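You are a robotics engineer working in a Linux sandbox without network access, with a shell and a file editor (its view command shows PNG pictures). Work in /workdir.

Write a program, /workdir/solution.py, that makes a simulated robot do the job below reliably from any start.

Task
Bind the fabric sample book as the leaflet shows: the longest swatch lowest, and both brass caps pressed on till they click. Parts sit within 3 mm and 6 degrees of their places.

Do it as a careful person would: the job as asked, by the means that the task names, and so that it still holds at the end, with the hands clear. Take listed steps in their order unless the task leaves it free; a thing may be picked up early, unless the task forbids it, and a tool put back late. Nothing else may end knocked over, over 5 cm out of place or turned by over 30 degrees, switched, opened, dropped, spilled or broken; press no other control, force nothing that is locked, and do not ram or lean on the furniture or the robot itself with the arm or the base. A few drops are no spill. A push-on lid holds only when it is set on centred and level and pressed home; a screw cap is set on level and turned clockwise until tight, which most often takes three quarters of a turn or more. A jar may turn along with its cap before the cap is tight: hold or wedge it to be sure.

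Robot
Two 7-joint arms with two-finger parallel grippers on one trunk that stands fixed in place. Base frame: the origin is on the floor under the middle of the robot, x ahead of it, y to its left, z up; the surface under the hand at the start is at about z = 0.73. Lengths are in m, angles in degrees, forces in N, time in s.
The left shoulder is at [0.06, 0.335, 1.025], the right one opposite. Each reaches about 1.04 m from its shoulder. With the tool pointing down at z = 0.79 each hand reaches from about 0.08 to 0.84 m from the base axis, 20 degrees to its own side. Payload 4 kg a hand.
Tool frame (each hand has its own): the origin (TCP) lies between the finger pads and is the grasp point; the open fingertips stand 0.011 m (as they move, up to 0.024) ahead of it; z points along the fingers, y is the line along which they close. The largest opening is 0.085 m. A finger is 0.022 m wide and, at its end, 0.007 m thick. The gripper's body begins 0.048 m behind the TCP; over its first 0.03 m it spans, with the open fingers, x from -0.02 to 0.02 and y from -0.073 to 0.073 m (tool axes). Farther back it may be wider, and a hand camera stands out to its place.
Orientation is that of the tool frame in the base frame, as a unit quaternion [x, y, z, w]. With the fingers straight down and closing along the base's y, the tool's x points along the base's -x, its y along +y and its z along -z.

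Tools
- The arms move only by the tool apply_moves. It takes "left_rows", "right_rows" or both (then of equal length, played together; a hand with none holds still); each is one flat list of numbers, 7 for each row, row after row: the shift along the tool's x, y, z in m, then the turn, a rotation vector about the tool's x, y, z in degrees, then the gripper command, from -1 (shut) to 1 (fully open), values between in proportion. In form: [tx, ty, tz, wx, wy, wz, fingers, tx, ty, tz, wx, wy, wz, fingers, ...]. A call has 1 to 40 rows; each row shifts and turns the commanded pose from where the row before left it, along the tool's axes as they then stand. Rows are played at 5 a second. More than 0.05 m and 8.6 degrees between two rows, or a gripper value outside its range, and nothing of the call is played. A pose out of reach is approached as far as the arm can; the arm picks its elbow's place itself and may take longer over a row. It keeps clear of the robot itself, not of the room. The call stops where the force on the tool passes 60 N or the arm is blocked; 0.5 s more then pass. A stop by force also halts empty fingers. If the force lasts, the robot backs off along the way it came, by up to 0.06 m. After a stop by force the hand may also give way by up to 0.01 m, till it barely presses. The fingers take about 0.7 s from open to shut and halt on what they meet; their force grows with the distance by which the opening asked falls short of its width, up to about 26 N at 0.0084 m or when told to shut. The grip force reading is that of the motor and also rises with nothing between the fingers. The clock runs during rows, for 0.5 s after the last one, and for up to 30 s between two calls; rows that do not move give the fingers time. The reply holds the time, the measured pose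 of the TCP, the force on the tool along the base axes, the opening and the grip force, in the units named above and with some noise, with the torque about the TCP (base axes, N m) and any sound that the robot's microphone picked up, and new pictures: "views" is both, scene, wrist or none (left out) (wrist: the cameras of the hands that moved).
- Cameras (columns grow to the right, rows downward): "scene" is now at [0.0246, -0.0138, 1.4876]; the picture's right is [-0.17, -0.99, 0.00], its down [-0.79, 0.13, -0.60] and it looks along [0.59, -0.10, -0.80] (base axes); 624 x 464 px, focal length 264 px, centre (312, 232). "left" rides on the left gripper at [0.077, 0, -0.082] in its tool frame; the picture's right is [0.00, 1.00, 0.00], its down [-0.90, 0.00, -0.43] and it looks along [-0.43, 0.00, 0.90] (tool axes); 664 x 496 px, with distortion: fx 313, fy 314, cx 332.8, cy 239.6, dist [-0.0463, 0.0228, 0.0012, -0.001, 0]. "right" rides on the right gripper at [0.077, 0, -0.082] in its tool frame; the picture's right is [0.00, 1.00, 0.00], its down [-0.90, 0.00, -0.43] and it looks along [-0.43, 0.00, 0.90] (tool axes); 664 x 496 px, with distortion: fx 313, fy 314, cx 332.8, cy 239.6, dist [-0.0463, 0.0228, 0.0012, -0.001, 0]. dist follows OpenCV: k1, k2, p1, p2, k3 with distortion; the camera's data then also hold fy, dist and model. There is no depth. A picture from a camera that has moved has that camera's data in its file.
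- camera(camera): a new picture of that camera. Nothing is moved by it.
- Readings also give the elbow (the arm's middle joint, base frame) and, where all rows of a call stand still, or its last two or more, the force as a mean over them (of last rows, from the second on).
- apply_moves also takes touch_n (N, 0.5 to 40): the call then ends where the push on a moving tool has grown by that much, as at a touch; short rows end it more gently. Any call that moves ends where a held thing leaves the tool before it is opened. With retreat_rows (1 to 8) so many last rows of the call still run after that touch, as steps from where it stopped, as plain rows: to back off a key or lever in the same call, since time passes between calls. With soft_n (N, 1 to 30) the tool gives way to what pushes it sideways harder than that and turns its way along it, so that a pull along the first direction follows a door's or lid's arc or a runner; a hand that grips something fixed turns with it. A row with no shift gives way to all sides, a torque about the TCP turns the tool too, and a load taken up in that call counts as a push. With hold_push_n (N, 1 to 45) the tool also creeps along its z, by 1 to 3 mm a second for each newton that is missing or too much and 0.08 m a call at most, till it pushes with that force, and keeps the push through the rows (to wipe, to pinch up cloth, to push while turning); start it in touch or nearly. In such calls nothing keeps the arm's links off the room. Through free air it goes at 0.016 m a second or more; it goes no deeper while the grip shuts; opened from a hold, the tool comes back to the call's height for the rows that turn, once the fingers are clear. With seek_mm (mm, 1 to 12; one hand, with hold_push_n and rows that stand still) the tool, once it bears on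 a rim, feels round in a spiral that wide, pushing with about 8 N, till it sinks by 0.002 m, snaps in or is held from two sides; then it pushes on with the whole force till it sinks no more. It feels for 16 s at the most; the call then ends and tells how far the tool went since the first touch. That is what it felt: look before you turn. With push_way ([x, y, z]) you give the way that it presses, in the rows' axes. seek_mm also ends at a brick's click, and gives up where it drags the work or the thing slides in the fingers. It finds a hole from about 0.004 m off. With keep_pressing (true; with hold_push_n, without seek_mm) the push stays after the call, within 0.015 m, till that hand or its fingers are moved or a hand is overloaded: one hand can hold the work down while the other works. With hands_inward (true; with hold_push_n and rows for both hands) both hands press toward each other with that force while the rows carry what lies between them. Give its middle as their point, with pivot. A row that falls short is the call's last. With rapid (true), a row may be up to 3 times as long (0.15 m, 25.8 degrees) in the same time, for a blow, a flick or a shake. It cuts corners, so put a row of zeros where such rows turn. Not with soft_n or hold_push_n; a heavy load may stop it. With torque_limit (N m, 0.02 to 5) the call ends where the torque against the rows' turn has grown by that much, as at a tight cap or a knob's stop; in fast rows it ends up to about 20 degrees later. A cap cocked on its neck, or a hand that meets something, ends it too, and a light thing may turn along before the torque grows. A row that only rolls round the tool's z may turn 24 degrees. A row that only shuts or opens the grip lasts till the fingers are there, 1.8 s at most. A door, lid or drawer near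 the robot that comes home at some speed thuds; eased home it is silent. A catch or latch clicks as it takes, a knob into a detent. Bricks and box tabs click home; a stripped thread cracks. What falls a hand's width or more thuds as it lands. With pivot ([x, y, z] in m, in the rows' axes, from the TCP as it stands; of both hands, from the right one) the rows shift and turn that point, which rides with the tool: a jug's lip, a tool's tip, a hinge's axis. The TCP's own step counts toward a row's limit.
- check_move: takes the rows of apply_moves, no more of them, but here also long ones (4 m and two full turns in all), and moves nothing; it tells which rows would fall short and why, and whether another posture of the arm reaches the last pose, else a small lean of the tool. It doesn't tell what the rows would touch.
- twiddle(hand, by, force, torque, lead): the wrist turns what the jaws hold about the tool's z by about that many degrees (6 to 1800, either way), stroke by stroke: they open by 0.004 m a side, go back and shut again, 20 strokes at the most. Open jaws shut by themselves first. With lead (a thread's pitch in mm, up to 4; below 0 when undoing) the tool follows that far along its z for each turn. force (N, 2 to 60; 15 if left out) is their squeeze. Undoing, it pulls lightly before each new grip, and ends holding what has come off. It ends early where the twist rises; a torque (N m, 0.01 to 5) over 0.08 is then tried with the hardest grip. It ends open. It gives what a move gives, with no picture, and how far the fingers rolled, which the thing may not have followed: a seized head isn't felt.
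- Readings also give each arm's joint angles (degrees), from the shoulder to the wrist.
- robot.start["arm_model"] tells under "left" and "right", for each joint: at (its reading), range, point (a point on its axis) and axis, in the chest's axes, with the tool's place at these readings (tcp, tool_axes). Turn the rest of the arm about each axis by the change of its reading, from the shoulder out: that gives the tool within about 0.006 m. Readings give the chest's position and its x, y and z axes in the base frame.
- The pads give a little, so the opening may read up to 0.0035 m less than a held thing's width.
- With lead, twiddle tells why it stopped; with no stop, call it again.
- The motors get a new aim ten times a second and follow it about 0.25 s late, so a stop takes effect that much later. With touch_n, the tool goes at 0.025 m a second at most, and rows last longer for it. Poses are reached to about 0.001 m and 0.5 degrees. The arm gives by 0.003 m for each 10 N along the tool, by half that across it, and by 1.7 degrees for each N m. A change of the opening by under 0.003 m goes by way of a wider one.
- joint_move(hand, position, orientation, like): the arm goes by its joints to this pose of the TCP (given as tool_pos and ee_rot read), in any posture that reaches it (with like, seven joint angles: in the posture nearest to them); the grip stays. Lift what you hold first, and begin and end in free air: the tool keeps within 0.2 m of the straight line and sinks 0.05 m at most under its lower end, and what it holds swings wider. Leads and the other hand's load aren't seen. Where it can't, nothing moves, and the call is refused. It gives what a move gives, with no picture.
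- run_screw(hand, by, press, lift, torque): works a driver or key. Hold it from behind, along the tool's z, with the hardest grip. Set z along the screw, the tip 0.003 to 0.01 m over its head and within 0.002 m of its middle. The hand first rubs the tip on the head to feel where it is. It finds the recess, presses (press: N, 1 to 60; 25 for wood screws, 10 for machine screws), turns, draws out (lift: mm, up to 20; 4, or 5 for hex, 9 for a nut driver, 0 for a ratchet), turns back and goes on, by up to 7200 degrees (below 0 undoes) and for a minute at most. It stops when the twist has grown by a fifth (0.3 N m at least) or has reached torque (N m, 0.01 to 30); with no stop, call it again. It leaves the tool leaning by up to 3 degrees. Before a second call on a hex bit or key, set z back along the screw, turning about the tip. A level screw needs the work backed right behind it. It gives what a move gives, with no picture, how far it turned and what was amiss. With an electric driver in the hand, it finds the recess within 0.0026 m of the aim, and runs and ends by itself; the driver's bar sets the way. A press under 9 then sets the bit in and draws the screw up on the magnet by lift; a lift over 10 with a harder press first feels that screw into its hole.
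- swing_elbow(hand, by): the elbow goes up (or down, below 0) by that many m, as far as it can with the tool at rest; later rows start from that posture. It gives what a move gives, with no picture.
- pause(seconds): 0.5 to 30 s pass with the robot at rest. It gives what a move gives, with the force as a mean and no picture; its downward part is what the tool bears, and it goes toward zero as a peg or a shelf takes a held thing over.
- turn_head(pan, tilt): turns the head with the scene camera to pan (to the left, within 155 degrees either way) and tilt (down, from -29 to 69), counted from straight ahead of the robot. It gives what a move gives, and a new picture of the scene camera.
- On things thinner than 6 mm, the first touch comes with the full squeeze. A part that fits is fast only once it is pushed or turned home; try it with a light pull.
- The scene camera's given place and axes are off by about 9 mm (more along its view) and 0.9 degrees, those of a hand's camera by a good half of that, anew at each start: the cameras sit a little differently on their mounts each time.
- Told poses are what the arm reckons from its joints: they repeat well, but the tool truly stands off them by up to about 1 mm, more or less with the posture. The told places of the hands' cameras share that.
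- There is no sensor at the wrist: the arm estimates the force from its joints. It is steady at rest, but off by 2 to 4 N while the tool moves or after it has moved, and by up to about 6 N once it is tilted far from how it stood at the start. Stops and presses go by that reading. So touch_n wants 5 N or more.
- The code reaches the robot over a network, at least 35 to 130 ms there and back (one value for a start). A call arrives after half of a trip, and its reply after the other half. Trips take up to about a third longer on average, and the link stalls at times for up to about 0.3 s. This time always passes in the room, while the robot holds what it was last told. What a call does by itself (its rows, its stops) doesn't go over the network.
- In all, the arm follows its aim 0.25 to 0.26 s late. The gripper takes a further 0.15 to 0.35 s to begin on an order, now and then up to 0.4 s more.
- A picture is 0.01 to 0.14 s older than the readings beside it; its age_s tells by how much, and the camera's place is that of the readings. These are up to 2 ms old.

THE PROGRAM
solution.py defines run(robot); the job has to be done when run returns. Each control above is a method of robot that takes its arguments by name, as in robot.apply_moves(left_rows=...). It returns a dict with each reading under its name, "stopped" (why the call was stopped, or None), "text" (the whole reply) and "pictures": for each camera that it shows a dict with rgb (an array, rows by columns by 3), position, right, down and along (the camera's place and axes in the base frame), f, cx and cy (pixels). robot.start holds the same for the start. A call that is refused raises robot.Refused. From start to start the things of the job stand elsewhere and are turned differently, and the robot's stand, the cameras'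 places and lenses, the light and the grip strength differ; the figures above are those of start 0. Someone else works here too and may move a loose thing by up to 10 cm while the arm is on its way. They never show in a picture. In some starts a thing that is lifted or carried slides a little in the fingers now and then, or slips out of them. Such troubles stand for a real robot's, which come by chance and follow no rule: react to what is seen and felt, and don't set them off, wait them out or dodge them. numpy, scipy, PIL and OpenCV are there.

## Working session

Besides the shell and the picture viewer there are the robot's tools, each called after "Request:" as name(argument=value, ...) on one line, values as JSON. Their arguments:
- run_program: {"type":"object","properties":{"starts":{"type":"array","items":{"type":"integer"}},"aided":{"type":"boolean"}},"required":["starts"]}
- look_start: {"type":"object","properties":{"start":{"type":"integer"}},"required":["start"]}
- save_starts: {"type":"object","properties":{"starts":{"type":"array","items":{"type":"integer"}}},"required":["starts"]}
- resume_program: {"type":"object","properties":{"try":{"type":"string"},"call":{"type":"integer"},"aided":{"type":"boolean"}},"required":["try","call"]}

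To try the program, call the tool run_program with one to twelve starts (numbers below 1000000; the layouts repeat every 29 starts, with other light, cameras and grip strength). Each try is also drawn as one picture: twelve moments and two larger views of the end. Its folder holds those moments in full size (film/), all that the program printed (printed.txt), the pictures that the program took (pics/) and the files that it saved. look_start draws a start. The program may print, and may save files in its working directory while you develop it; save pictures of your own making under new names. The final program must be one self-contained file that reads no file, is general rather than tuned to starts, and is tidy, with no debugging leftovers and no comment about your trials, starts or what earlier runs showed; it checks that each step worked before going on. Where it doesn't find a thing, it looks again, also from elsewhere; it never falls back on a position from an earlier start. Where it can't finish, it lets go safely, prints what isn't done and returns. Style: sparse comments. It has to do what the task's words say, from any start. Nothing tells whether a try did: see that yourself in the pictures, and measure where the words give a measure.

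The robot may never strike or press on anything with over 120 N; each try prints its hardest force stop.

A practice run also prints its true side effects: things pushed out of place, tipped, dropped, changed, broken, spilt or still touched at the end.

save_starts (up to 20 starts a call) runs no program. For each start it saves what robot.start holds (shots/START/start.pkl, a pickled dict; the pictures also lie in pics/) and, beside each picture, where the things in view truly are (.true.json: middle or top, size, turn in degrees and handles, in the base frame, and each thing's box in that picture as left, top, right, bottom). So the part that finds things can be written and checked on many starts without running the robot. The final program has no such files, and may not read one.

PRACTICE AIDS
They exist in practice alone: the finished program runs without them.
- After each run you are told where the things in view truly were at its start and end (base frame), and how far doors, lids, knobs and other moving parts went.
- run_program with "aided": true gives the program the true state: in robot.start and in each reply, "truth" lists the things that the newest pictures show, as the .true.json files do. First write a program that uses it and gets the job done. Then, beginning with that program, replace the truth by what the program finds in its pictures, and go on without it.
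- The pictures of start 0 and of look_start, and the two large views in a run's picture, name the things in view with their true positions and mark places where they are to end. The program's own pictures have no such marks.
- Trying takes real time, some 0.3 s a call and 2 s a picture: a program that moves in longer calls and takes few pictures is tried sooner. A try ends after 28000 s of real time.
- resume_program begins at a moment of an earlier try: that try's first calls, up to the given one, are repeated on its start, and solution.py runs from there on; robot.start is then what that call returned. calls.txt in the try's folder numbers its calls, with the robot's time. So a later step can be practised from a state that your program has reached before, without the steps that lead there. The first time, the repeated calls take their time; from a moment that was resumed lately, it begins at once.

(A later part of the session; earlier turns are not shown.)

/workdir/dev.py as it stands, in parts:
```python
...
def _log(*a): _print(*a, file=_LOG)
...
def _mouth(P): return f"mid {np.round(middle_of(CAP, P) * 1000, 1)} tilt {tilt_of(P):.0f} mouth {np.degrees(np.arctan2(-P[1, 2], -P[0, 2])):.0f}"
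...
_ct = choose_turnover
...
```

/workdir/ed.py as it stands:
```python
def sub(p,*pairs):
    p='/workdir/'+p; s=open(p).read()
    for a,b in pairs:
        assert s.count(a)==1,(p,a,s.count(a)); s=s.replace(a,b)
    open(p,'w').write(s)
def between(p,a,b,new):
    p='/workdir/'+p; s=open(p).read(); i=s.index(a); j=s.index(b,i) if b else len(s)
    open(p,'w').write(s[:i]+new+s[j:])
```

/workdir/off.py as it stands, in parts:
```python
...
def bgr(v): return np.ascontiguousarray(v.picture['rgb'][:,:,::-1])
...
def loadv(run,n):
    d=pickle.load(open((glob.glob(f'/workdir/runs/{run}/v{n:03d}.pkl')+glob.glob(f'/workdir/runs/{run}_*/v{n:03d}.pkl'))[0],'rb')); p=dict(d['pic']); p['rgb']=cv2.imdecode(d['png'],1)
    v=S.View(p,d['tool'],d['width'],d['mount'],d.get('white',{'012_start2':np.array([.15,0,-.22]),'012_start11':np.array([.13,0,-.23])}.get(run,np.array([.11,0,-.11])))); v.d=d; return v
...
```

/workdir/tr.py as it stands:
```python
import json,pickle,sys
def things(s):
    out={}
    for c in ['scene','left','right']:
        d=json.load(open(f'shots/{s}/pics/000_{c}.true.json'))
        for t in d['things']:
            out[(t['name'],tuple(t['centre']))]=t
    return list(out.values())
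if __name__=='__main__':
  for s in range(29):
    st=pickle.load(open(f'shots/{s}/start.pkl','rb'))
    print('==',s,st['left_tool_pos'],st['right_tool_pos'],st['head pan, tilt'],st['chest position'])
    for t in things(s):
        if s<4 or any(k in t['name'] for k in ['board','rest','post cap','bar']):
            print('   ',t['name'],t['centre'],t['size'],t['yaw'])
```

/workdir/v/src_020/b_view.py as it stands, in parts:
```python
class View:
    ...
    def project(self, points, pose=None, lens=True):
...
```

```bash
cd /workdir && sed -n 300,600p src/h_job.py
```

```text
        found = refit(view, part, guesses, slack(3, 0.5, 1, 1) if part is CAP else slack(3, 4, 1 if part is BAR else 4, 3))
        if found and found.score > (0.6 if part is BAR else 0.7):
            return self.resting(view, part, found)
        self.take_in(view, [part])
        return None

    def approach(self, part, seat_of):
        """Goes over the part until a fresh picture shows it where the grasp expects it, with room for the fingers."""
        for _ in range(10):
            pose = self.locate(part)
            _, grasp = self.plan(self.hands, part, pose, seat_of())
            seen = self.confirm(self.go_over(grasp).look() if grasp else self.view_of(pose), part, pose)
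            if seen is None:
                continue
            if gap(seen, pose) > 4 * MM or angle_between(seen, pose) > 4:
                self.remember(part, seen)
                continue
            cost, grasp = self.plan([grasp.hand] if grasp else self.hands, part, seen, seat_of())
            wedged = cost > DOUBTFUL and len(self.shifts) < 3 or len(self.tried) > 2 * len(self.shifts) + 2
            if grasp and (part is CAP or not wedged):
                self.go_over(grasp)
                return grasp
            if part is CAP:
                raise Trouble("the cap lies where no arm can take it")
            self.make_room(part, seen)
        raise Trouble(f"the {part.name} could not be made ready to take")

    def make_room(self, part, pose):
        """Slides the book away from a wedged layer, or pushes the layer to a freer place."""
        @functools.lru_cache(maxsize=None)
        def cost_after(mover, *shift):
            self.board = shifted(board, shift) if mover is POSTS else board
            return self.plan(self.hands, part, pose if mover is POSTS else shifted(pose, shift), self.seat())[0]

        far_side = np.array([self.bounds[1, 0], pose[1, 3], self.hand.table])
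        foot = see_leaflet(self.view_of(frame(far_side)), self.hand.table, far_side)
        if foot:
            self.fixtures[-1] = leaflet_at(foot - 6 * MM, self.hand.table)
        self.look_at_book()
        self.forget(part, pose)
        board, by_book, by_part = self.board, self.loose() + self.fixtures + [(part, pose)], self.solids() + self.fixtures
        options = [*book_slides(self.hands, board, by_book, self.bounds), *shoves(self.hands, part, pose, by_part, self.bounds)]
        choice = choose_shift(options, {POSTS: top_points(by_book), part: top_points(by_part)}, self.shifts, cost_after)
        self.board = board
        self.remember(part, pose)
        self.shifts.append(choice and choice[0])
        if choice:
            print(f"Making room around the {part.name}.")
            grasp, shift = choice
            if grasp.part is POSTS:
                self.slide(grasp, shift, 0.0)
                self.board = shifted(board, shift)
            else:
                self.slide(grasp, shift, RUN_UP)
                self.remember(part, shifted(pose, shift))

    def slide(self, grasp, shift, run_up):
        """Goes down to the grasp and moves sideways with shut fingers."""
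        hand, way = self.go_over(grasp), shift / np.linalg.norm(shift)
        hand.move(shifted(grasp.tool, UP * 16 * MM), 1 * MM, 0.02)
        if hand.feel(shifted(grasp.tool, -UP * 2.5 * MM)) > 6 * MM:
            raise Trouble("the fingers met something while making room")
        hand.move(shifted(hand.pose, UP * 1.2 * MM), 0.7 * MM)
        hand.set_fingers(0.0)
        hand.step(shifted(hand.pose, shift + run_up * way), 0.005, touch_n=12)
        hand.set_fingers(grasp.opening)
        hand.step(shifted(hand.pose, -2 * MM * way))
        hand.rise()

    def grab(self, grasp):
        """Feels its way down to the grasp and closes the fingers."""
        hand, part = grasp.hand, grasp.part
        self.grasp = grasp
        self.tried.append(grasp.tool)
        self.remember(part, grasp.lying)
        near = shifted(grasp.tool, UP * 18 * MM)
        if hand.pose[2, 3] > near[2, 3] and hand.feel(near, 10) > 12 * MM:
            raise Trouble(f"the hand met something on its way to the {part.name}")
        hand.move(near, 1 * MM, 0.02)
        if hand.feel(grasp.tool) > 4 * MM:
            raise Trouble(f"the fingers met something beside the {part.name}")
        hand.set_fingers(2 * part.half - 4 * MM if part in SWATCHES else 0.0)
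        across = min(np.ptp(carry(inverse(grasp.tool) @ grasp.lying, corners_of(part))[:, 1]), 2 * part.half)
        if not hand.grips(part) or not across - (1.1 if part in SWATCHES else 3) * MM < hand.width < 2 * part.half + 2.5 * MM:
            hand.set_fingers(grasp.opening)
            raise Trouble(f"the fingers did not get the {part.name}")
        hand.load, hand.held = part, inverse(hand.pose) @ grasp.lying
        self.forget(part, grasp.lying)

    def see_load(self, view):
        """Measures how the part now sits in the fingers; it may have slid along them or tipped."""
        hand, part = self.hand, self.hand.load
        pivot = frame([0, 0, finger_reach(hand.width) - 8 * MM])
        slides = sorted(grid((0, -0.006, 0.006, -0.012, 0.012), (0, -12, 12, -25, 25), (0, -0.006, 0.006)),
                        key=lambda slide: np.linalg.norm(slide * [1, 0.0005, 1]))
        guesses = [view.tool @ pivot @ frame([x, 0, z], turn=Rotation.from_euler("y", pitch, degrees=True))
                   @ inverse(pivot) @ hand.held for x, pitch, z in slides]
        sigma = slack(3, 1, 2, 1) if part is CAP else slack(3, 3, 2 if part is BAR else 5, 2)
        found = refit(view, part, guesses, sigma, known=part in SWATCHES)
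        if not found:
            raise Trouble(f"the {part.name} was not seen in the fingers")
        found = steadied(view, part, found, guesses[0], 5 if part in SWATCHES else 2)
        before, hand.held = hand.held, inverse(view.tool) @ found.pose
        view.paint(view.clear, carry(found.pose, corners_of(part)))
        return gap(before, hand.held), angle_between(before, hand.held)

    def carrying(self, pose):
        """The tool's pose that brings its load to this pose; a slight tilt is left as it is."""
        hand = self.hand
        tool = pose @ inverse(hand.held)
        heading, lean, roll = hand.angles(tool)
        turn = frame(turn=attitude(heading, lean, np.sign(roll) * max(abs(roll) - 3, 0)))
        return shifted(turn, pose[:3, 3] - carry(turn, hand.held[:3, 3]))

    def set_down(self, pose):
        """Lowers the load onto the level of this pose, opens and rises."""
        hand, part = self.hand, self.hand.load
        tool = self.carrying(pose)
        tool = shifted(tool, UP * (carry(pose, corners_of(part))[:, 2].min() + 1 * MM - hand.lowest(tool)))
        if hand.feel(tool, 9) > 5 * MM:
            hand.wriggle()
            hand.feel(tool, 9)
        hand.let_go(2 * part.half + (6 if part is CAP else 12) * MM)
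        hand.rise()

    def make_safe(self):
        """Puts back what the hand holds, or else sets it down where it is, and lifts the hand clear."""
        hand, part = self.hand, self.hand.load
        with contextlib.suppress(Trouble):
            if part:
                place = self.grasp.lying
                place = place if part is CAP else self.homes.get(part, frame(place[:3, 3], yaw_of(place)))
                hand.travel(self.carrying(place))
                self.set_down(place)
                self.remember(part, place)
        with contextlib.suppress(Trouble):
            if hand.load:
                self.set_down(shifted(hand.pose @ hand.held, UP * (hand.table - hand.lowest(hand.pose))))
            hand.rise()

    # Binding

    def line_up(self, seat_of):
        """Stops short of the posts, where one picture shows both them and the load, then goes over them."""
        hand = self.hand
        for _ in range(4):
            expected = seat_of()
            hand.travel(self.carrying(expected @ frame([-0.03, 0, 0])))
            view = hand.look()
            _, tipped = self.see_load(view)
            if not self.find_posts(view):
                if not self.take_in(view, [BOARD]):
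                    self.make_safe()
                    self.search(BOARD)
                    raise Trouble("the board had moved")
            elif tipped < 8 and gap(expected, seat_of()) < 6 * MM:
                over = frame([*seat_of()[:2, 3], self.board[2, 3] + POST_HEIGHT + 5 * MM], yaw_of(seat_of()))
                hand.move(self.carrying(over), 0.6 * MM, 0.02)
                return over
        raise Trouble(f"the {hand.load.name} could not be lined up with the posts")

    def enter(self, seat_of, depth):
        """Lowers the load until the posts are in it."""
        hand = self.hand
        for _ in range(4):
            over = self.line_up(seat_of)
            hand.feel(self.carrying(shifted(over, -UP * (5 * MM + depth))), 9)
            before = hand.held
            slid, tipped = self.see_load(hand.look())
            if slid < 2 * MM and tipped < 4:
                hand.held = before
            off = (hand.pose @ hand.held - over)[:3, 3]
            if np.linalg.norm(off[:2]) < 2.2 * MM or off[2] < -8 * MM:
                return
            print(f"The {hand.load.name} missed the post; lining it up again.")
        raise Trouble(f"the {hand.load.name} did not go onto the post")

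    def misfit(self, view, part):
        """How far the part stands above its seat on the posts; None if it is not on them."""
        seat = self.seat()
        found = refit(view, part, [shifted(seat, UP * rise) for rise in (0, 0.006, 0.012, 0.02)], slack(2, 4, 4, 2))
        if not found:
            return None
        off = inverse(seat) @ found.pose
        return off[2, 3] if np.linalg.norm(off[:2, 3]) < 2.5 * MM and abs(yaw_of(off)) < 4 else None

    def is_seated(self, part):
        """Looks whether the part lies on the stack, and feels if that is in doubt."""
        view = self.view_of(self.board)
        if not self.find_posts(view):
            if part in self.take_in(view, [part, BOARD]):
                return False
            view = self.look_at_book()
        rise = self.misfit(view, part)
        if rise is None:
            self.take_in(view, [part])
            return False
        if rise > 2.5 * MM:
            rise = self.push(carry(self.seat(), [-0.02 if part is not BAR else 0, 0, part.high]), rise, 8)
        return rise < 2.5 * MM

    def lay(self, part, attempt):
        if attempt and not self.lying.get(part) and self.is_seated(part):
            return
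        self.grab(self.approach(part, self.seat))
        if not self.grasp.direct:
            raise Trouble("it has to be laid on its rest and taken anew")
        self.enter(self.seat, 7 * MM)
        self.set_down(self.seat())
        if not self.is_seated(part):
            raise Trouble("it does not lie on the stack")

    def pressing_pose(self, hand, point, heading):
        """The shut fingers, as upright as the arm's reach allows, with their lowest edge on the point."""
        poses = [poking(point, heading, lean) for lean in range(0, 46, 5)]
        return min(poses, key=lambda pose: hand.strain(pose) + hand.angles(pose)[1] / 100)

    def push(self, point, rise, force):
        """Presses on the point with shut fingers; gives how far above it they stayed."""
        hand = self.hand
        pose = self.pressing_pose(hand, point, wrap(yaw_of(self.board), 180))
        hand.travel(pose, 0.0)
        hand.move(shifted(pose, UP * (rise + 5 * MM)), 0.7 * MM, 0.02)
        hand.feel(pose)
        hand.press(force)
        rise = hand.lowest(hand.pose) - point[2]
        hand.rise()
        return rise

    def has_cap(self, index):
        """Looks whether a cap sits on this post."""
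        self.capped = self.capped - {index}
        for _ in range(2):
            view = self.view_of(self.board)
            for capped in (self.capped | {index}, self.capped):
                if self.find_posts(view, capped):
                    self.capped = capped
                    self.take_in(view, [CAP])
                    return index in capped
            if not self.take_in(view, [BOARD]):
                self.search(BOARD)
        raise Trouble("the posts were not found")

    def cap(self, index, attempt):
        def seat_of():
            return frame(self.seat(index)[:3, 3], wrap(yaw_of(self.board), 180))

        if not (attempt and self.has_cap(index)):
            self.grab(self.approach(CAP, seat_of))
            hand = self.hand
            self.clicks = self.heard("snap", "click")
            self.enter(seat_of, 5 * MM)
            hand.press(15)
            hand.let_go(2 * CAP.half + 6 * MM)
            hand.rise()
        for force in (20, 28, 36):
            if not self.has_cap(index):
                raise Trouble("the cap is not on its post")
            if self.heard("snap", "click") > self.clicks:
                return
            self.push(carry(seat_of(), UP * CAP.high), 3 * MM, force)
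        raise Trouble("no click was heard")

    def tighten(self, index, _):
        if self.has_cap(index):
            self.push(carry(self.seat(index), UP * CAP.high), 3 * MM, 25)
        else:
            self.cap(index, 0)


# How an arm looks at the swatches first: heading, lean and the camera's distance.
SURVEY = [(0, 25, 0.36), (-80, 15, 0.27), (-35, 38, 0.24), (0, 12, 0.22), (40, 30, 0.30), (80, 20, 0.25),
          (0, 40, 0.28), (-55, 10, 0.32), (25, 10, 0.26)]
# From where it looks at a strayed cap.
EXAMINATION = np.array([(0, 0, 0), (-0.1, 0, 0), (0, 0.11, 0), (0.08, 0, 0), (0, -0.11, 0)])


def run(robot):
    binder = Binder(robot)
    try:
        binder.bind()
        print("The book is bound.")
    except Trouble as trouble:
        print(f"Not finished: {trouble}.")
        binder.finish()
```

```bash
cd /workdir && cat dev.py build.sh off.py t28.py t26.py sim.py
```

```text
# ---- development logging ----
import pickle as _pk, time as _tm
_T = {"n": 0, "truth": {}}
_LOG = open("log.txt", "w", buffering=1)
_print = print
def _log(*a): _print(*a, file=_LOG)
def print(*a): _print(*a); _log(*a)
def _d(P):
    return f"{np.round(P[:3, 3] * 1000, 1)} {np.round(rotation(P).as_euler('ZYX', degrees=True), 1)}"
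class _Robot:
    def __init__(s, r): s.r = r; s.start = r.start; s.Refused = r.Refused; s.calls = 0
    def apply_moves(s, **k):
        o = s.r.apply_moves(**k); s.calls += 1
        h = "left" if "left_rows" in k else "right"
        ex = [l for l in o["text"].splitlines() if l.startswith("heard") or "short" in l]
        if o["stopped"] or ex or "hold_push_n" in k:
            _log(f"  [{s.calls}] {h} stop={'TOUCH' if 'as was asked' in (o['stopped'] or '') else (o['stopped'] or '')[:110]} {[e[:150] for e in ex]} at {o[h + '_tool_pos']} F={o[h + '_force']} w={o[h + '_gripper_width']}")
        _T["clock"] = o["clock"]
        return o
    def check_move(s, **k):
        o = s.r.check_move(**k); s.calls += 1
        if "short" in o["text"]: _log("  CHECK", o["text"][:220])
        return o
    def joint_move(s, **k):
        s.calls += 1; _log("  JOINT_MOVE", k["hand"]); return s.r.joint_move(**k)
    def camera(s, **k):
        o = s.r.camera(**k); s.calls += 1; _T["last"] = o.get("truth", []); _T["call"] = s.calls
        for t in _T["last"]:
            old = _T["truth"].setdefault(t["name"], [])
            c = np.array(t["centre"])
            if not any(np.linalg.norm(c - q) < 0.006 for q in old):
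                if len(old) >= (2 if "post cap" in t["name"] or "rest" in t["name"] else 1) and c[2] < 0.775 and "adopt" in _T: _log("  MOVED", t["name"], old[-1], "->", c, t["yaw"] + 90, t.get("tilt"))
                old.append(c)
        return o
_look = Hand.look
def look(self):
    v = _look(self); _T["n"] += 1
    import inspect
    who = inspect.stack()[1].function
    if who == "look_from": who = [f.function for f in inspect.stack()[2:4] if f.function != "<listcomp>"][0]
    ok, jpg = cv2.imencode(".png", np.asarray(v.picture["rgb"]))
    _pk.dump(dict(pic={k: x for k, x in v.picture.items() if k != "rgb"}, png=jpg, tool=v.tool, width=v.width, mount=self.mount, white=self.white, table=self.table, truth=_T["last"], held=self.held, load=self.load and self.load.name, who=who), open(f"v{_T['n']:03d}.pkl", "wb"))
    _log(f" v{_T['n']} [{_T['call']}] {self.side} {who} t={_T['clock']} j={[int(j) for j in self.joints]}")
    return v
Hand.look = look
def _wrap(cls, name, show):
    f = getattr(cls, name)
    def g(self, *a, **k):
        r = f(self, *a, **k); _T[name] = 1; _log("   ", name, show(self, r, *a)); return r
    setattr(cls, name, g)
def _tr(key):
    return [(t["centre"], t["yaw"] + 90, t.get("tilt")) for t in _T["last"] if key.split()[-1 if "swatch" not in key else 0] in t["name"] and "leg" not in t["name"]]
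_wrap(Binder, "adopt", lambda s, r, h, v, m, w, t: f"{h.side} {np.round(m[:3]*1000,1)} {np.round(np.degrees(m[3:]),2)} table {t:.4f} known {[(p.name.split()[0], len(x)) for p, x in s.lying.items()]} board {s.board is not None and _d(s.board)}")
_wrap(Binder, "approach", lambda s, r, p, se: f"{p.name} {r.hand.side} {_d(r.lying)} ang {np.round(r.hand.angles(r.tool))} open {r.opening:.3f} back {-carry(inverse(r.lying) @ r.tool, [0, 0, 0.022])[0] * 1000:.0f} room {clearance(r.tool, r.opening, 2 * p.half, s.obstacles()) * 1000:.1f} {'' if r.direct else 'HOME '}truth {_tr(p.name)}")
_wrap(Binder, "confirm", lambda s, r, v, p, q: f"{p.name} {r is not None and _d(r)}")
_wrap(Binder, "slide", lambda s, r, g, sh, u: f"{g.part.name} {g.hand.side} ang {np.round(g.hand.angles(g.tool))} wanted {np.round(sh[:2] * 1000)} went {np.round((g.hand.pose - g.tool)[:2, 3] * 1000)}")
_wrap(Binder, "see_load", lambda s, r, v: f"slid {r[0]*1000:.1f} tipped {r[1]:.1f} at {_d(v.tool @ s.hand.held)} truth {_tr(s.hand.load.name)}")
_wrap(Binder, "find_posts", lambda s, r, v, *a: f"{r} {a} {_d(s.board)}")
_wrap(Binder, "misfit", lambda s, r, v, p: f"{r if r is None else round(r*1000,1)}")
_wrap(Hand, "feel", lambda s, r, g, *a: f"short {r*1000:.1f} off {np.round((s.pose - g)[:2, 3]*1000, 1)}")
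_wrap(Binder, "push", lambda s, r, *a: f"{r*1000:.1f}")
_sf = Hand.set_fingers
def set_fingers(self, o):
    w = self.width; _sf(self, o)
    if o < w: _log(f"    shut to {o:.4f}: {self.width}")
Hand.set_fingers = set_fingers
_run = run
def run(robot):
    np.set_printoptions(suppress=True)
    t0 = _tm.process_time(); r = _Robot(robot)
    _run(r); print("calls", r.calls, "pictures", _T["n"], "cpu", round(_tm.process_time() - t0), "clock", _T["clock"])

# ---- practice: let go of the load at a random moment of the carry ----
_DROPS = {}
_RNG = np.random.default_rng(0)
_play, _line_up = Hand.play, Binder.line_up
def line_up(self, seat_of):
    key = (self.hand.load.name, len(self.capped))
    left = _T.setdefault("drops", {}).setdefault(key, _DROPS.get(key[0].split()[-1], 0))
    _T["drop"] = None
    if left > 0 and _RNG.random() < left:
        _T["drops"][key] -= 1
        _T["drop"] = int(_RNG.choice([0, 1, 1, 1, 1, 1, 2]))
        if "zone" in _DROPS:
            _T["drop"] = None
            h = self.hand; h.rise(); part = h.load
            a, b = h.pose, h.above(self.carrying(seat_of() @ frame([-0.03, 0, 0])))
            want = _RNG.uniform(*_DROPS["zone"]) * MM
            for u in np.linspace(0, 1, 60):
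                P = frame((1 - u) * a[:3, 3] + u * b[:3, 3], turn=attitude(*((1 - u) * h.angles(a) + u * h.angles(b))))
                if abs(middle_of(part, inverse(self.board) @ P @ h.held)[1]) < want: break
            h.travel(P); h.let_go(2 * part.half + 0.012); h.play([np.zeros(6)] * 3)
            raise Trouble(f"PRACTICE drop of the {part.name} {want * 1000:.0f} mm aside")
    elif left < 1: _T["drops"][key] = 0
    try: return _line_up(self, seat_of)
    finally: _T["drop"] = None
def play(self, rows, **o):
    if self.load and _T.get("drop") is not None and not o:
        _T["drop"] -= 1
        if _T["drop"] < 0:
            _T["drop"] = None
            k = int(_RNG.integers(0, len(rows)))
            f = [2 * (self.opening if i < k else 2 * self.load.half + 0.012) / 0.085 - 1 for i in range(len(rows) + 2)]
            rows = list(rows) + [np.zeros(6)] * 2
            self.note(self.robot.apply_moves(**{self.side + "_rows": [float(v) for r, g in zip(rows, f) for v in (*r, g)]}))
            name, self.load, self.opening = self.load.name, None, self.width
            raise Trouble(f"PRACTICE drop of the {name} in row {k} of {len(rows) - 2}")
    return _play(self, rows, **o)
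Hand.play, Binder.line_up = play, line_up
def _mouth(P): return f"mid {np.round(middle_of(CAP, P) * 1000, 1)} tilt {tilt_of(P):.0f} mouth {np.degrees(np.arctan2(-P[1, 2], -P[0, 2])):.0f}"
_wrap(Binder, "examine_cap", lambda s, r, p: f"{r is not None and _mouth(r)} truth {_tr('post cap')}")
_ct = choose_turnover
def choose_turnover(*a):
    g, P = _ct(*a); _log(f"    turnover {g.hand.side} pick {np.round(g.hand.angles(g.tool))} open {g.opening:.3f} release {np.round(g.hand.angles(P @ inverse(g.lying) @ g.tool))} {_mouth(P)}"); return g, P
_run2 = run
def run(robot):
    global _RNG
    _RNG = np.random.default_rng(int(np.asarray(robot.start["pictures"]["left"]["rgb"]).sum()) + _SEED)
    _run2(robot)
#!/bin/bash
# ./build.sh [final | "{'cap': 2}" [seed]]
cd /workdir; cat src/[a-z]_*.py > solution.py
if [ "$1" != final ]; then cat dev.py >> solution.py; echo "_DROPS = ${1:-{\}}; _SEED = ${2:-0}" >> solution.py; fi
python -c "import ast;ast.parse(open('solution.py').read())"; wc -l solution.py
import pickle,glob,numpy as np,cv2,sys,types,json
from scipy.spatial.transform import Rotation
from mont import mont
from tr import things
S=types.ModuleType('S')
exec(compile(''.join(open(f).read() for f in sorted(glob.glob('/workdir/src/[a-z]_*.py'))),'S','exec'),S.__dict__)
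def startview(s,h):
    st=pickle.load(open(f'shots/{s}/start.pkl','rb'))
    return S.View(st['pictures'][h],S.frame(st[h+'_tool_pos'],turn=Rotation.from_quat(st[h+'_ee_rot'])),st[h+'_gripper_width'],np.zeros(6),np.array([.1,0,-.12]))
def oldview(f,mount=np.zeros(6)):
    o=pickle.load(open(f,'rb')); p=list(o['pictures'].values())[0]
    return S.View(p,S.frame(o['tool'][0],turn=Rotation.from_quat(o['tool'][1])),o['width'],mount)
def truepose(t):
    a=t['yaw']+90; c=np.array(t['centre'],float)
    if 'swatch' in t['name']: return S.frame(c,a)@S.frame([t['size'][1]/2-0.013,0,-0.002])
    if 'board' in t['name']: return S.frame(c,a)@S.frame([0.07,0,-0.018])
    if 'bar' in t['name']: return S.frame(c,a)@S.frame([0,0,-0.004])
    return S.frame(c,a)@S.frame([0,0,-0.0063])
def bgr(v): return np.ascontiguousarray(v.picture['rgb'][:,:,::-1])
def overlay(v,pose,outlines,centre=None,half=30,scale=8,reach=1.5,img=None):
    im=bgr(v) if img is None else img
    c=v.project(pose[:3,3]) if centre is None else v.project(np.array(centre))
    M=np.array([[scale,0,(half-c[0])*scale],[0,scale,(half-c[1])*scale]],float)
    out=cv2.warpAffine(im,M,(2*half*scale,2*half*scale),flags=cv2.INTER_CUBIC)
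    for o in outlines:
        E=S.seek_edges(v,pose,o,reach*0.001)
        if not E: continue
        _,pts,n,e,st,_=E
        for a,b,s in zip(v.project(S.carry(pose,pts)),e,st):
            cv2.circle(out,tuple(np.round(M@[*a,1]).astype(int)),2,(0,255,0),-1)
            if s>0.25: cv2.circle(out,tuple(np.round(M@[*b,1]).astype(int)),1,(0,0,255),-1)
    return out
def loadv(run,n):
    d=pickle.load(open((glob.glob(f'/workdir/runs/{run}/v{n:03d}.pkl')+glob.glob(f'/workdir/runs/{run}_*/v{n:03d}.pkl'))[0],'rb')); p=dict(d['pic']); p['rgb']=cv2.imdecode(d['png'],1)
    v=S.View(p,d['tool'],d['width'],d['mount'],d.get('white',{'012_start2':np.array([.15,0,-.22]),'012_start11':np.array([.13,0,-.23])}.get(run,np.array([.11,0,-.11])))); v.d=d; return v
def part(name): return [p for p in S.LAYERS+[S.CAP,S.BOARD] if name in p.name][0]
def dd(P): return f"{np.round(P[:3,3]*1000,1)} {np.round(Rotation.from_matrix(P[:3,:3]).as_euler('ZYX',degrees=True),1)}"
np.set_printoptions(suppress=True)
from off import *
import time
runs=sys.argv[1].split(',')
for run in runs:
  last=None;k=0
  for f in sorted(glob.glob(f'runs/{run}/v*.pkl')):
    d=pickle.load(open(f,'rb')); t=[t for t in d['truth'] if 'clamp' in t['name']]
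    if not t or d['load'] or not 5<t[0]['tilt']<175: continue
    t=t[0]; n=int(f[-7:-4]); v=loadv(run,n); px=v.project(np.array(t['centre']))
    if not (30<px[0]<634 and 30<px[1]<466) or v.clear[int(px[1]),int(px[0])]<1: continue
    k=k+1 if last==t['centre'] else 0; last=t['centre']
    if k>=int(sys.argv[2]): continue
    t0=time.time(); r=S.see_bar(v,d['table'])
    print(run[4:],n,d['who'][:8],f"d={np.linalg.norm(v.eye-t['centre']):.2f} tilt {t['tilt']}:", r and f"{r.score:.2f}/{r.count} err {np.round((S.middle_of(S.BAR,r.pose)-t['centre'])*1000)} tilt {S.tilt_of(r.pose):.0f}",f"{time.time()-t0:.0f}s")
from sim import *
import time
L=pickle.load(open('v/layouts.pkl','rb'))
for s,T in sorted(L.items()):
    b=binder(T); out=[]; t0=time.time()
    for p in S.LAYERS+[S.CAP,S.CAP]:
        if not b.lying.get(p): continue
        pose=b.lying[p][0]; b.forget(p,pose)
        seat=b.seat() if p is not S.CAP else S.frame(b.seat(0)[:3,3],S.wrap(S.yaw_of(b.board),180))
        c,g=b.plan(b.hands,p,pose,seat)
        if g is None: out.append('NONE'); continue
        a=g.hand.angles(g.tool); back=-S.carry(S.inverse(g.lying)@g.tool,[0,0,S.finger_reach(2*p.half)])[0]*1000
        room=S.clearance(g.tool,g.opening,2*p.half,b.obstacles())*1000
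        out.append(f"{g.hand.side[0]}{a[1]:.0f}/{back:.0f}/{(g.opening-2*p.half)*1000:.0f}/{room:.0f}{'' if g.direct else '!'}")
        if p is not S.CAP: b.stack.append(p)
    print(s,' '.join(out),f"{time.time()-t0:.0f}s")
from off import *
import os,re
def layouts():
    out={}
    for d in sorted(glob.glob('runs/01[2-9]_start*')):
        s=int(re.search(r'start(\d+)',d).group(1))%29
        if s in out: continue
        T={}
        for n in range(1,14):
            try: tr=pickle.load(open(f'{d}/v{n:03d}.pkl','rb'))['truth']
            except FileNotFoundError: break
            for t in tr:
                k=t['name']
                if k in('brass post cap','ribbed card rest'):
                    if not any(kk[0]==k and np.linalg.norm(np.array(q['centre'])-t['centre'])<0.01 for kk,q in T.items()): T[(k,len(T))]=t
                else: T.setdefault((k,0),t)
        if sum('swatch' in k[0] for k in T)==7 and any('board' in k[0] for k in T) and any('clamp' in k[0] for k in T): out[s]=list(T.values())
    return out
class R:
    Refused=Exception
    def __init__(s): s.start=pickle.load(open('shots/0/start.pkl','rb'))
def binder(T):
    b=S.Binder(R()); b.calibrated=b.hands
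    for t in T:
        n=t['name']
        if 'swatch' in n: b.lying[part(n.split()[0])]=[truepose(t)]
        elif 'clamp bar' in n: b.lying[S.BAR]=[truepose(t)]
        elif 'post cap' in n: b.lying.setdefault(S.CAP,[]).append(S.frame([*t['centre'][:2],0.73]))
        elif 'board' in n: b.board=truepose(t)
    ins=b.insist; b.insist=lambda *a:None; b.survey(); b.insist=ins
    return b
if __name__=='__main__':
    L=layouts(); pickle.dump(L,open('v/layouts.pkl','wb')); print(sorted(L))
    for s,T in sorted(L.items()):
        b=binder(T)
        e=[]
        for t in T:
            if 'rest' in t['name']:
                P=min((p for q,p in b.fixtures if q is S.REST),key=lambda p:np.linalg.norm(p[:2,3]-t['centre'][:2]))
                e.append((np.round(S.carry(S.inverse(P),t['centre'])[:2]*1000).tolist(),t['size'][:2]))
        print(s,e,len(b.fixtures))
```

```bash
cd /workdir && python - <<'E'
from ed import *
sub('dev.py',('''    g, P = _ct(*a); _log(''','''    r = _ct(*a)
    if r is None: _log("    turnover NONE"); return r
    _, g, P = r; _log('''),('''{_mouth(P)}"); return g, P''','''{_mouth(P)}"); return r'''))
E
(time python t26.py) 2>&1 | tail -36
```

```text
1 r20/9/16/8 l20/9/16/13 r20/9/16/13 l20/9/16/8 l20/9/16/13 r20/9/16/13 r20/9/16/13 l20/-6/16/17 r20/-6/15/28 r20/-6/15/12 2s
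2 r20/9/16/8 l20/9/16/12 r20/9/16/13 l20/9/16/9 l20/9/16/12 r20/9/16/13 r20/9/16/13 r20/-6/16/16 l20/-6/15/5 r20/-6/15/46 2s
3 r20/9/16/9 l20/9/16/13 r20/9/16/13 l20/9/16/9 l20/9/16/13 r20/9/16/13 r20/9/16/12 l20/-6/16/11 l20/-6/15/29 l20/-6/15/30 2s
4 r20/-11/16/6 l20/9/16/12 r20/9/16/12 l20/9/16/8 l20/9/16/12 r20/9/16/12 r20/9/16/13 l20/-6/16/11 r20/-6/15/37 r20/-6/15/104 2s
5 r20/9/16/9 l20/9/16/13 r20/9/16/13 l20/9/16/9 l20/9/16/12 r20/9/16/13 r20/9/16/12 l20/-6/16/16 r20/-6/15/20 r20/-6/15/19 2s
6 r20/19/16/5 l20/9/16/12 r20/9/16/13 l20/9/16/9 l20/9/16/12 r20/9/16/13 r20/9/16/13 l20/-6/16/8 r20/-6/15/27 l20/-6/15/19 2s
7 l20/19/16/9 l20/9/16/13 l20/9/16/12 l20/9/16/9 l20/9/16/13 l20/9/16/12 l20/9/16/11 l20/-6/16/7 l20/-6/15/15 l20/-6/15/9 2s
8 r20/9/10/6 l20/9/16/13 r20/9/16/13 r20/9/16/8 l20/9/16/13 r20/9/16/13 r20/9/16/13 r20/-6/16/17 r20/-6/15/25 r20/-6/15/17 2s
9 r20/9/16/9 l27/9/16/13 r20/9/16/13 r20/9/16/9 r20/9/16/5 r20/9/16/13 r20/9/16/13 r20/-6/16/17 r20/-6/15/6 r20/-6/15/27 2s
10 l20/9/16/9 l20/9/16/12 l20/9/16/13 l20/9/16/9 l20/9/16/13 l20/9/16/13 l20/9/16/6 l20/-6/16/8 l20/-6/15/12 r20/-6/15/14 2s
11 r20/9/16/9 l20/9/16/12 r20/9/16/13 l20/9/16/6 l20/9/16/13 r20/9/16/13 r20/9/16/13 l20/-6/16/6 l20/-6/15/10 l20/-6/15/12 2s
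12 r20/19/16/9 l20/9/16/13 l20/9/16/12 l20/9/16/9 l20/9/16/13 r27/9/16/12 l20/9/16/12 l20/-6/16/17 l20/-6/15/20 l20/-6/15/14 2s
13 l13/51/10/5 l20/9/16/13 r20/9/16/13 l20/9/16/9 l20/9/16/13 r20/9/16/13 l20/9/16/13 l20/-6/16/17 l20/-6/15/23 l20/-6/15/18 2s
14 r20/9/16/9 l27/9/16/13 r20/9/16/13 r20/9/16/9 r20/9/16/13 r20/9/16/13 r20/9/16/13 r27/-6/16/17 r27/-6/15/10 r27/-6/15/39 2s
15 r27/19/16/8 l20/9/16/12 l20/9/16/13 l20/9/16/6 l20/9/16/13 r27/19/16/13 l20/9/16/13 l20/-6/16/8 l20/-6/15/25 l20/-6/15/27 1s
16 r20/9/16/8 l20/9/16/13 r20/9/16/13 l20/9/16/9 l20/9/16/4 r20/9/16/13 l20/9/16/13 l20/-6/16/14 r20/-6/15/988 l20/-6/15/6 2s
17 r20/39/16/6 l20/9/16/13 r20/9/16/12 l20/9/16/6 l20/9/16/12 r20/9/16/12 r20/9/16/13 l20/-6/16/16 l20/-6/15/5 l20/-6/15/12 2s
18 l20/19/16/8 l20/9/16/13 l20/9/16/13 l20/9/16/9 l20/9/16/13 l20/9/16/13 l20/9/16/13 l20/-6/16/14 l20/-6/15/19 l20/-6/15/41 1s
19 l27/9/16/8 l20/9/16/13 l20/9/16/13 l20/9/16/9 l20/9/16/13 r34/9/16/13 l20/9/16/13 l27/-6/16/17 l27/-6/15/33 l27/-6/15/22 1s
20 r20/9/16/6 l20/9/16/13 r20/9/16/12 l20/9/16/9 l20/9/16/13 r20/9/16/12 r20/9/16/13 l20/-6/16/9 r20/-6/15/11 l20/-6/15/6 1s
21 r20/9/6/5 l20/9/16/13 r20/9/16/13 l20/9/16/8 l20/9/16/13 r20/9/16/13 r20/9/16/12 l20/-6/16/11 r20/-6/15/44 r20/-6/15/13 1s
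22 r20/9/16/6 l20/9/16/12 r20/9/16/13 l20/9/16/9 l20/9/16/13 r20/9/16/13 r20/9/16/12 l20/-6/16/11 l20/-6/15/10 r20/-6/15/988 2s
23 r27/9/16/8 l20/9/16/13 r27/9/16/13 l20/9/16/8 l20/9/16/13 r27/9/16/13 l20/9/16/12 l20/-6/16/7 l20/-6/15/15 l20/-6/15/12 1s
24 r20/9/16/8 l20/9/16/13 r20/9/16/13 l20/9/16/9 l20/9/16/13 r20/9/16/13 r20/9/16/13 l20/-6/16/16 r20/-6/15/26 r20/-6/15/20 2s
25 r20/9/16/9 l20/9/16/12 r20/9/16/13 l20/9/16/9 l20/9/16/13 r20/9/16/13 r20/9/16/12 l20/-6/16/17 l20/-6/15/18 l20/-6/15/7 2s
26 r20/9/16/9 l27/9/16/13 r20/9/16/13 r20/9/16/8 r20/9/16/13 r20/9/16/13 r20/9/16/12 r20/-6/16/7 r20/-6/15/5 r20/-6/15/27 1s
27 r20/9/16/9 l20/9/16/13 r20/9/16/13 l20/9/16/9 l20/9/16/13 r20/9/16/13 r20/9/16/12 l20/-6/16/9 l20/-6/15/7 l20/-6/15/6 2s
28 r20/9/16/9 l20/9/16/13 r20/9/16/12 l20/9/16/9 l20/9/16/13 r20/9/16/13 r20/9/16/13 l20/-6/16/6 r20/-6/15/28 l20/-6/15/7 2s

real	0m49.699s
user	0m48.523s
sys	0m0.236s
```

```bash
cd /workdir && (time python t28.py 022_start10,022_start20,022_start13,021_start31,022_start26 5) 2>&1 | tail -70
```

```text
start10 67 view_of d=0.20 tilt 135: None 0s
start10 68 search d=0.28 tilt 135: None 0s
start10 69 search d=0.34 tilt 135: None 0s
start10 70 search d=0.31 tilt 135: None 0s
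start10 71 search d=0.29 tilt 135: None 0s
start20 22 view_of d=0.21 tilt 13: 0.91/43 err [ 2. -0. -0.] tilt 15 0s
start20 23 approach d=0.19 tilt 13: None 0s
start20 45 view_of d=0.21 tilt 22: 0.74/46 err [ 2. -2.  6.] tilt 0 0s
start20 46 search d=0.27 tilt 22: 0.65/80 err [ 1. -0.  4.] tilt 0 0s
start20 47 view_of d=0.19 tilt 22: None 0s
start20 48 view_of d=0.19 tilt 22: None 0s
start20 51 approach d=0.20 tilt 17: 0.62/80 err [ 1. -2.  6.] tilt 0 0s
start20 52 approach d=0.20 tilt 17: None 0s
start13 23 approach d=0.19 tilt 22: None 0s
start13 24 view_of d=0.19 tilt 22: None 0s
start13 25 view_of d=0.21 tilt 22: None 0s
start13 27 approach d=0.19 tilt 22: None 0s
start31 28 approach d=0.22 tilt 10: None 0s
start31 31 approach d=0.22 tilt 29: None 0s
start31 32 approach d=0.21 tilt 29: None 0s
start31 35 approach d=0.22 tilt 25: None 0s
start31 37 approach d=0.21 tilt 25: None 0s
start31 38 approach d=0.22 tilt 25: None 0s
start31 40 approach d=0.21 tilt 24: None 0s
start31 48 search d=0.28 tilt 24: None 0s
start31 49 search d=0.27 tilt 24: 0.82/80 err [ 0.  0. -0.] tilt 25 0s
start31 56 approach d=0.19 tilt 24: 0.81/80 err [ 1. -0. -1.] tilt 24 0s
start31 58 search d=0.28 tilt 24: None 0s
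start31 59 search d=0.27 tilt 24: 0.74/80 err [ 0. -1.  0.] tilt 24 0s
start31 66 search d=0.28 tilt 24: None 0s
start31 67 approach d=0.18 tilt 24: None 0s
start31 68 view_of d=0.22 tilt 24: None 0s
start31 70 approach d=0.17 tilt 24: 0.71/80 err [-0.  1. -3.] tilt 29 0s
start31 71 approach d=0.21 tilt 24: 0.76/80 err [ 2.  2. -5.] tilt 26 0s
start31 74 approach d=0.19 tilt 23: 0.62/80 err [-1. -1.  5.] tilt 0 0s
start31 75 approach d=0.19 tilt 23: 0.80/80 err [-1. -0.  0.] tilt 20 0s
start31 82 approach d=0.28 tilt 23: None 0s
start31 90 search d=0.27 tilt 23: 0.68/80 err [-1.  1. -2.] tilt 0 0s
start31 92 search d=0.32 tilt 23: 0.85/80 err [ 1.  1. -2.] tilt 19 0s
start26 38 view_of d=0.20 tilt 10: None 0s
start26 39 approach d=0.19 tilt 10: None 0s
start26 40 approach d=0.19 tilt 11: None 0s
start26 41 approach d=0.19 tilt 11: None 0s
start26 42 view_of d=0.20 tilt 11: None 0s
start26 43 view_of d=0.20 tilt 11: None 0s
start26 44 approach d=0.18 tilt 25: None 0s
start26 45 approach d=0.20 tilt 25: None 0s

real	0m14.039s
user	0m13.258s
sys	0m0.898s
```

```bash
cd /workdir && cat mont.py && cat > t29.py <<'E'
from off import *
cases=[('022_start10',n) for n in (67,68,69,70,71)]+[('022_start20',n) for n in (22,23,45,46,47,48,52)]+[('022_start13',n) for n in (23,24,25,27)]+[('021_start31',n) for n in (28,31,35,40,48,58,67,68)]+[('022_start26',n) for n in (38,39,42,44)]
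ims=[]
for run,n in cases:
    v=loadv(run,n); t=[t for t in v.d['truth'] if 'clamp' in t['name']][0]
    c=v.project(np.array(t['centre'])); half=60; sc=2
    M=np.array([[sc,0,(half-c[0])*sc],[0,sc,(half-c[1])*sc]],float)
    im=cv2.warpAffine(bgr(v),M,(2*half*sc,2*half*sc),flags=cv2.INTER_CUBIC)
    cv2.putText(im,f"{run[9:]}:{n} t{t['tilt']}",(3,14),0,0.5,(0,0,255),1)
    ims.append(im)
while len(ims)%7: ims.append(ims[0]*0)
cv2.imwrite('v/a.png',np.vstack([np.hstack(ims[i:i+7]) for i in range(0,len(ims),7)]))
E
python t29.py
```

```text
import cv2,numpy as np,sys,glob
def mont(ims,cols,out,rot=False,scale=1):
    ims=[cv2.imread(i) if isinstance(i,str) else i for i in ims]
    if rot: ims=[cv2.rotate(i,cv2.ROTATE_180) for i in ims]
    if scale!=1: ims=[cv2.resize(i,None,fx=scale,fy=scale,interpolation=cv2.INTER_CUBIC if scale>1 else cv2.INTER_AREA) for i in ims]
    h=max(i.shape[0] for i in ims);w=max(i.shape[1] for i in ims)
    ims=[cv2.copyMakeBorder(i,0,h-i.shape[0],0,w-i.shape[1],0) for i in ims]
    while len(ims)%cols: ims.append(np.zeros_like(ims[0]))
    cv2.imwrite(out,np.vstack([np.hstack(ims[i:i+cols]) for i in range(0,len(ims),cols)]))
```

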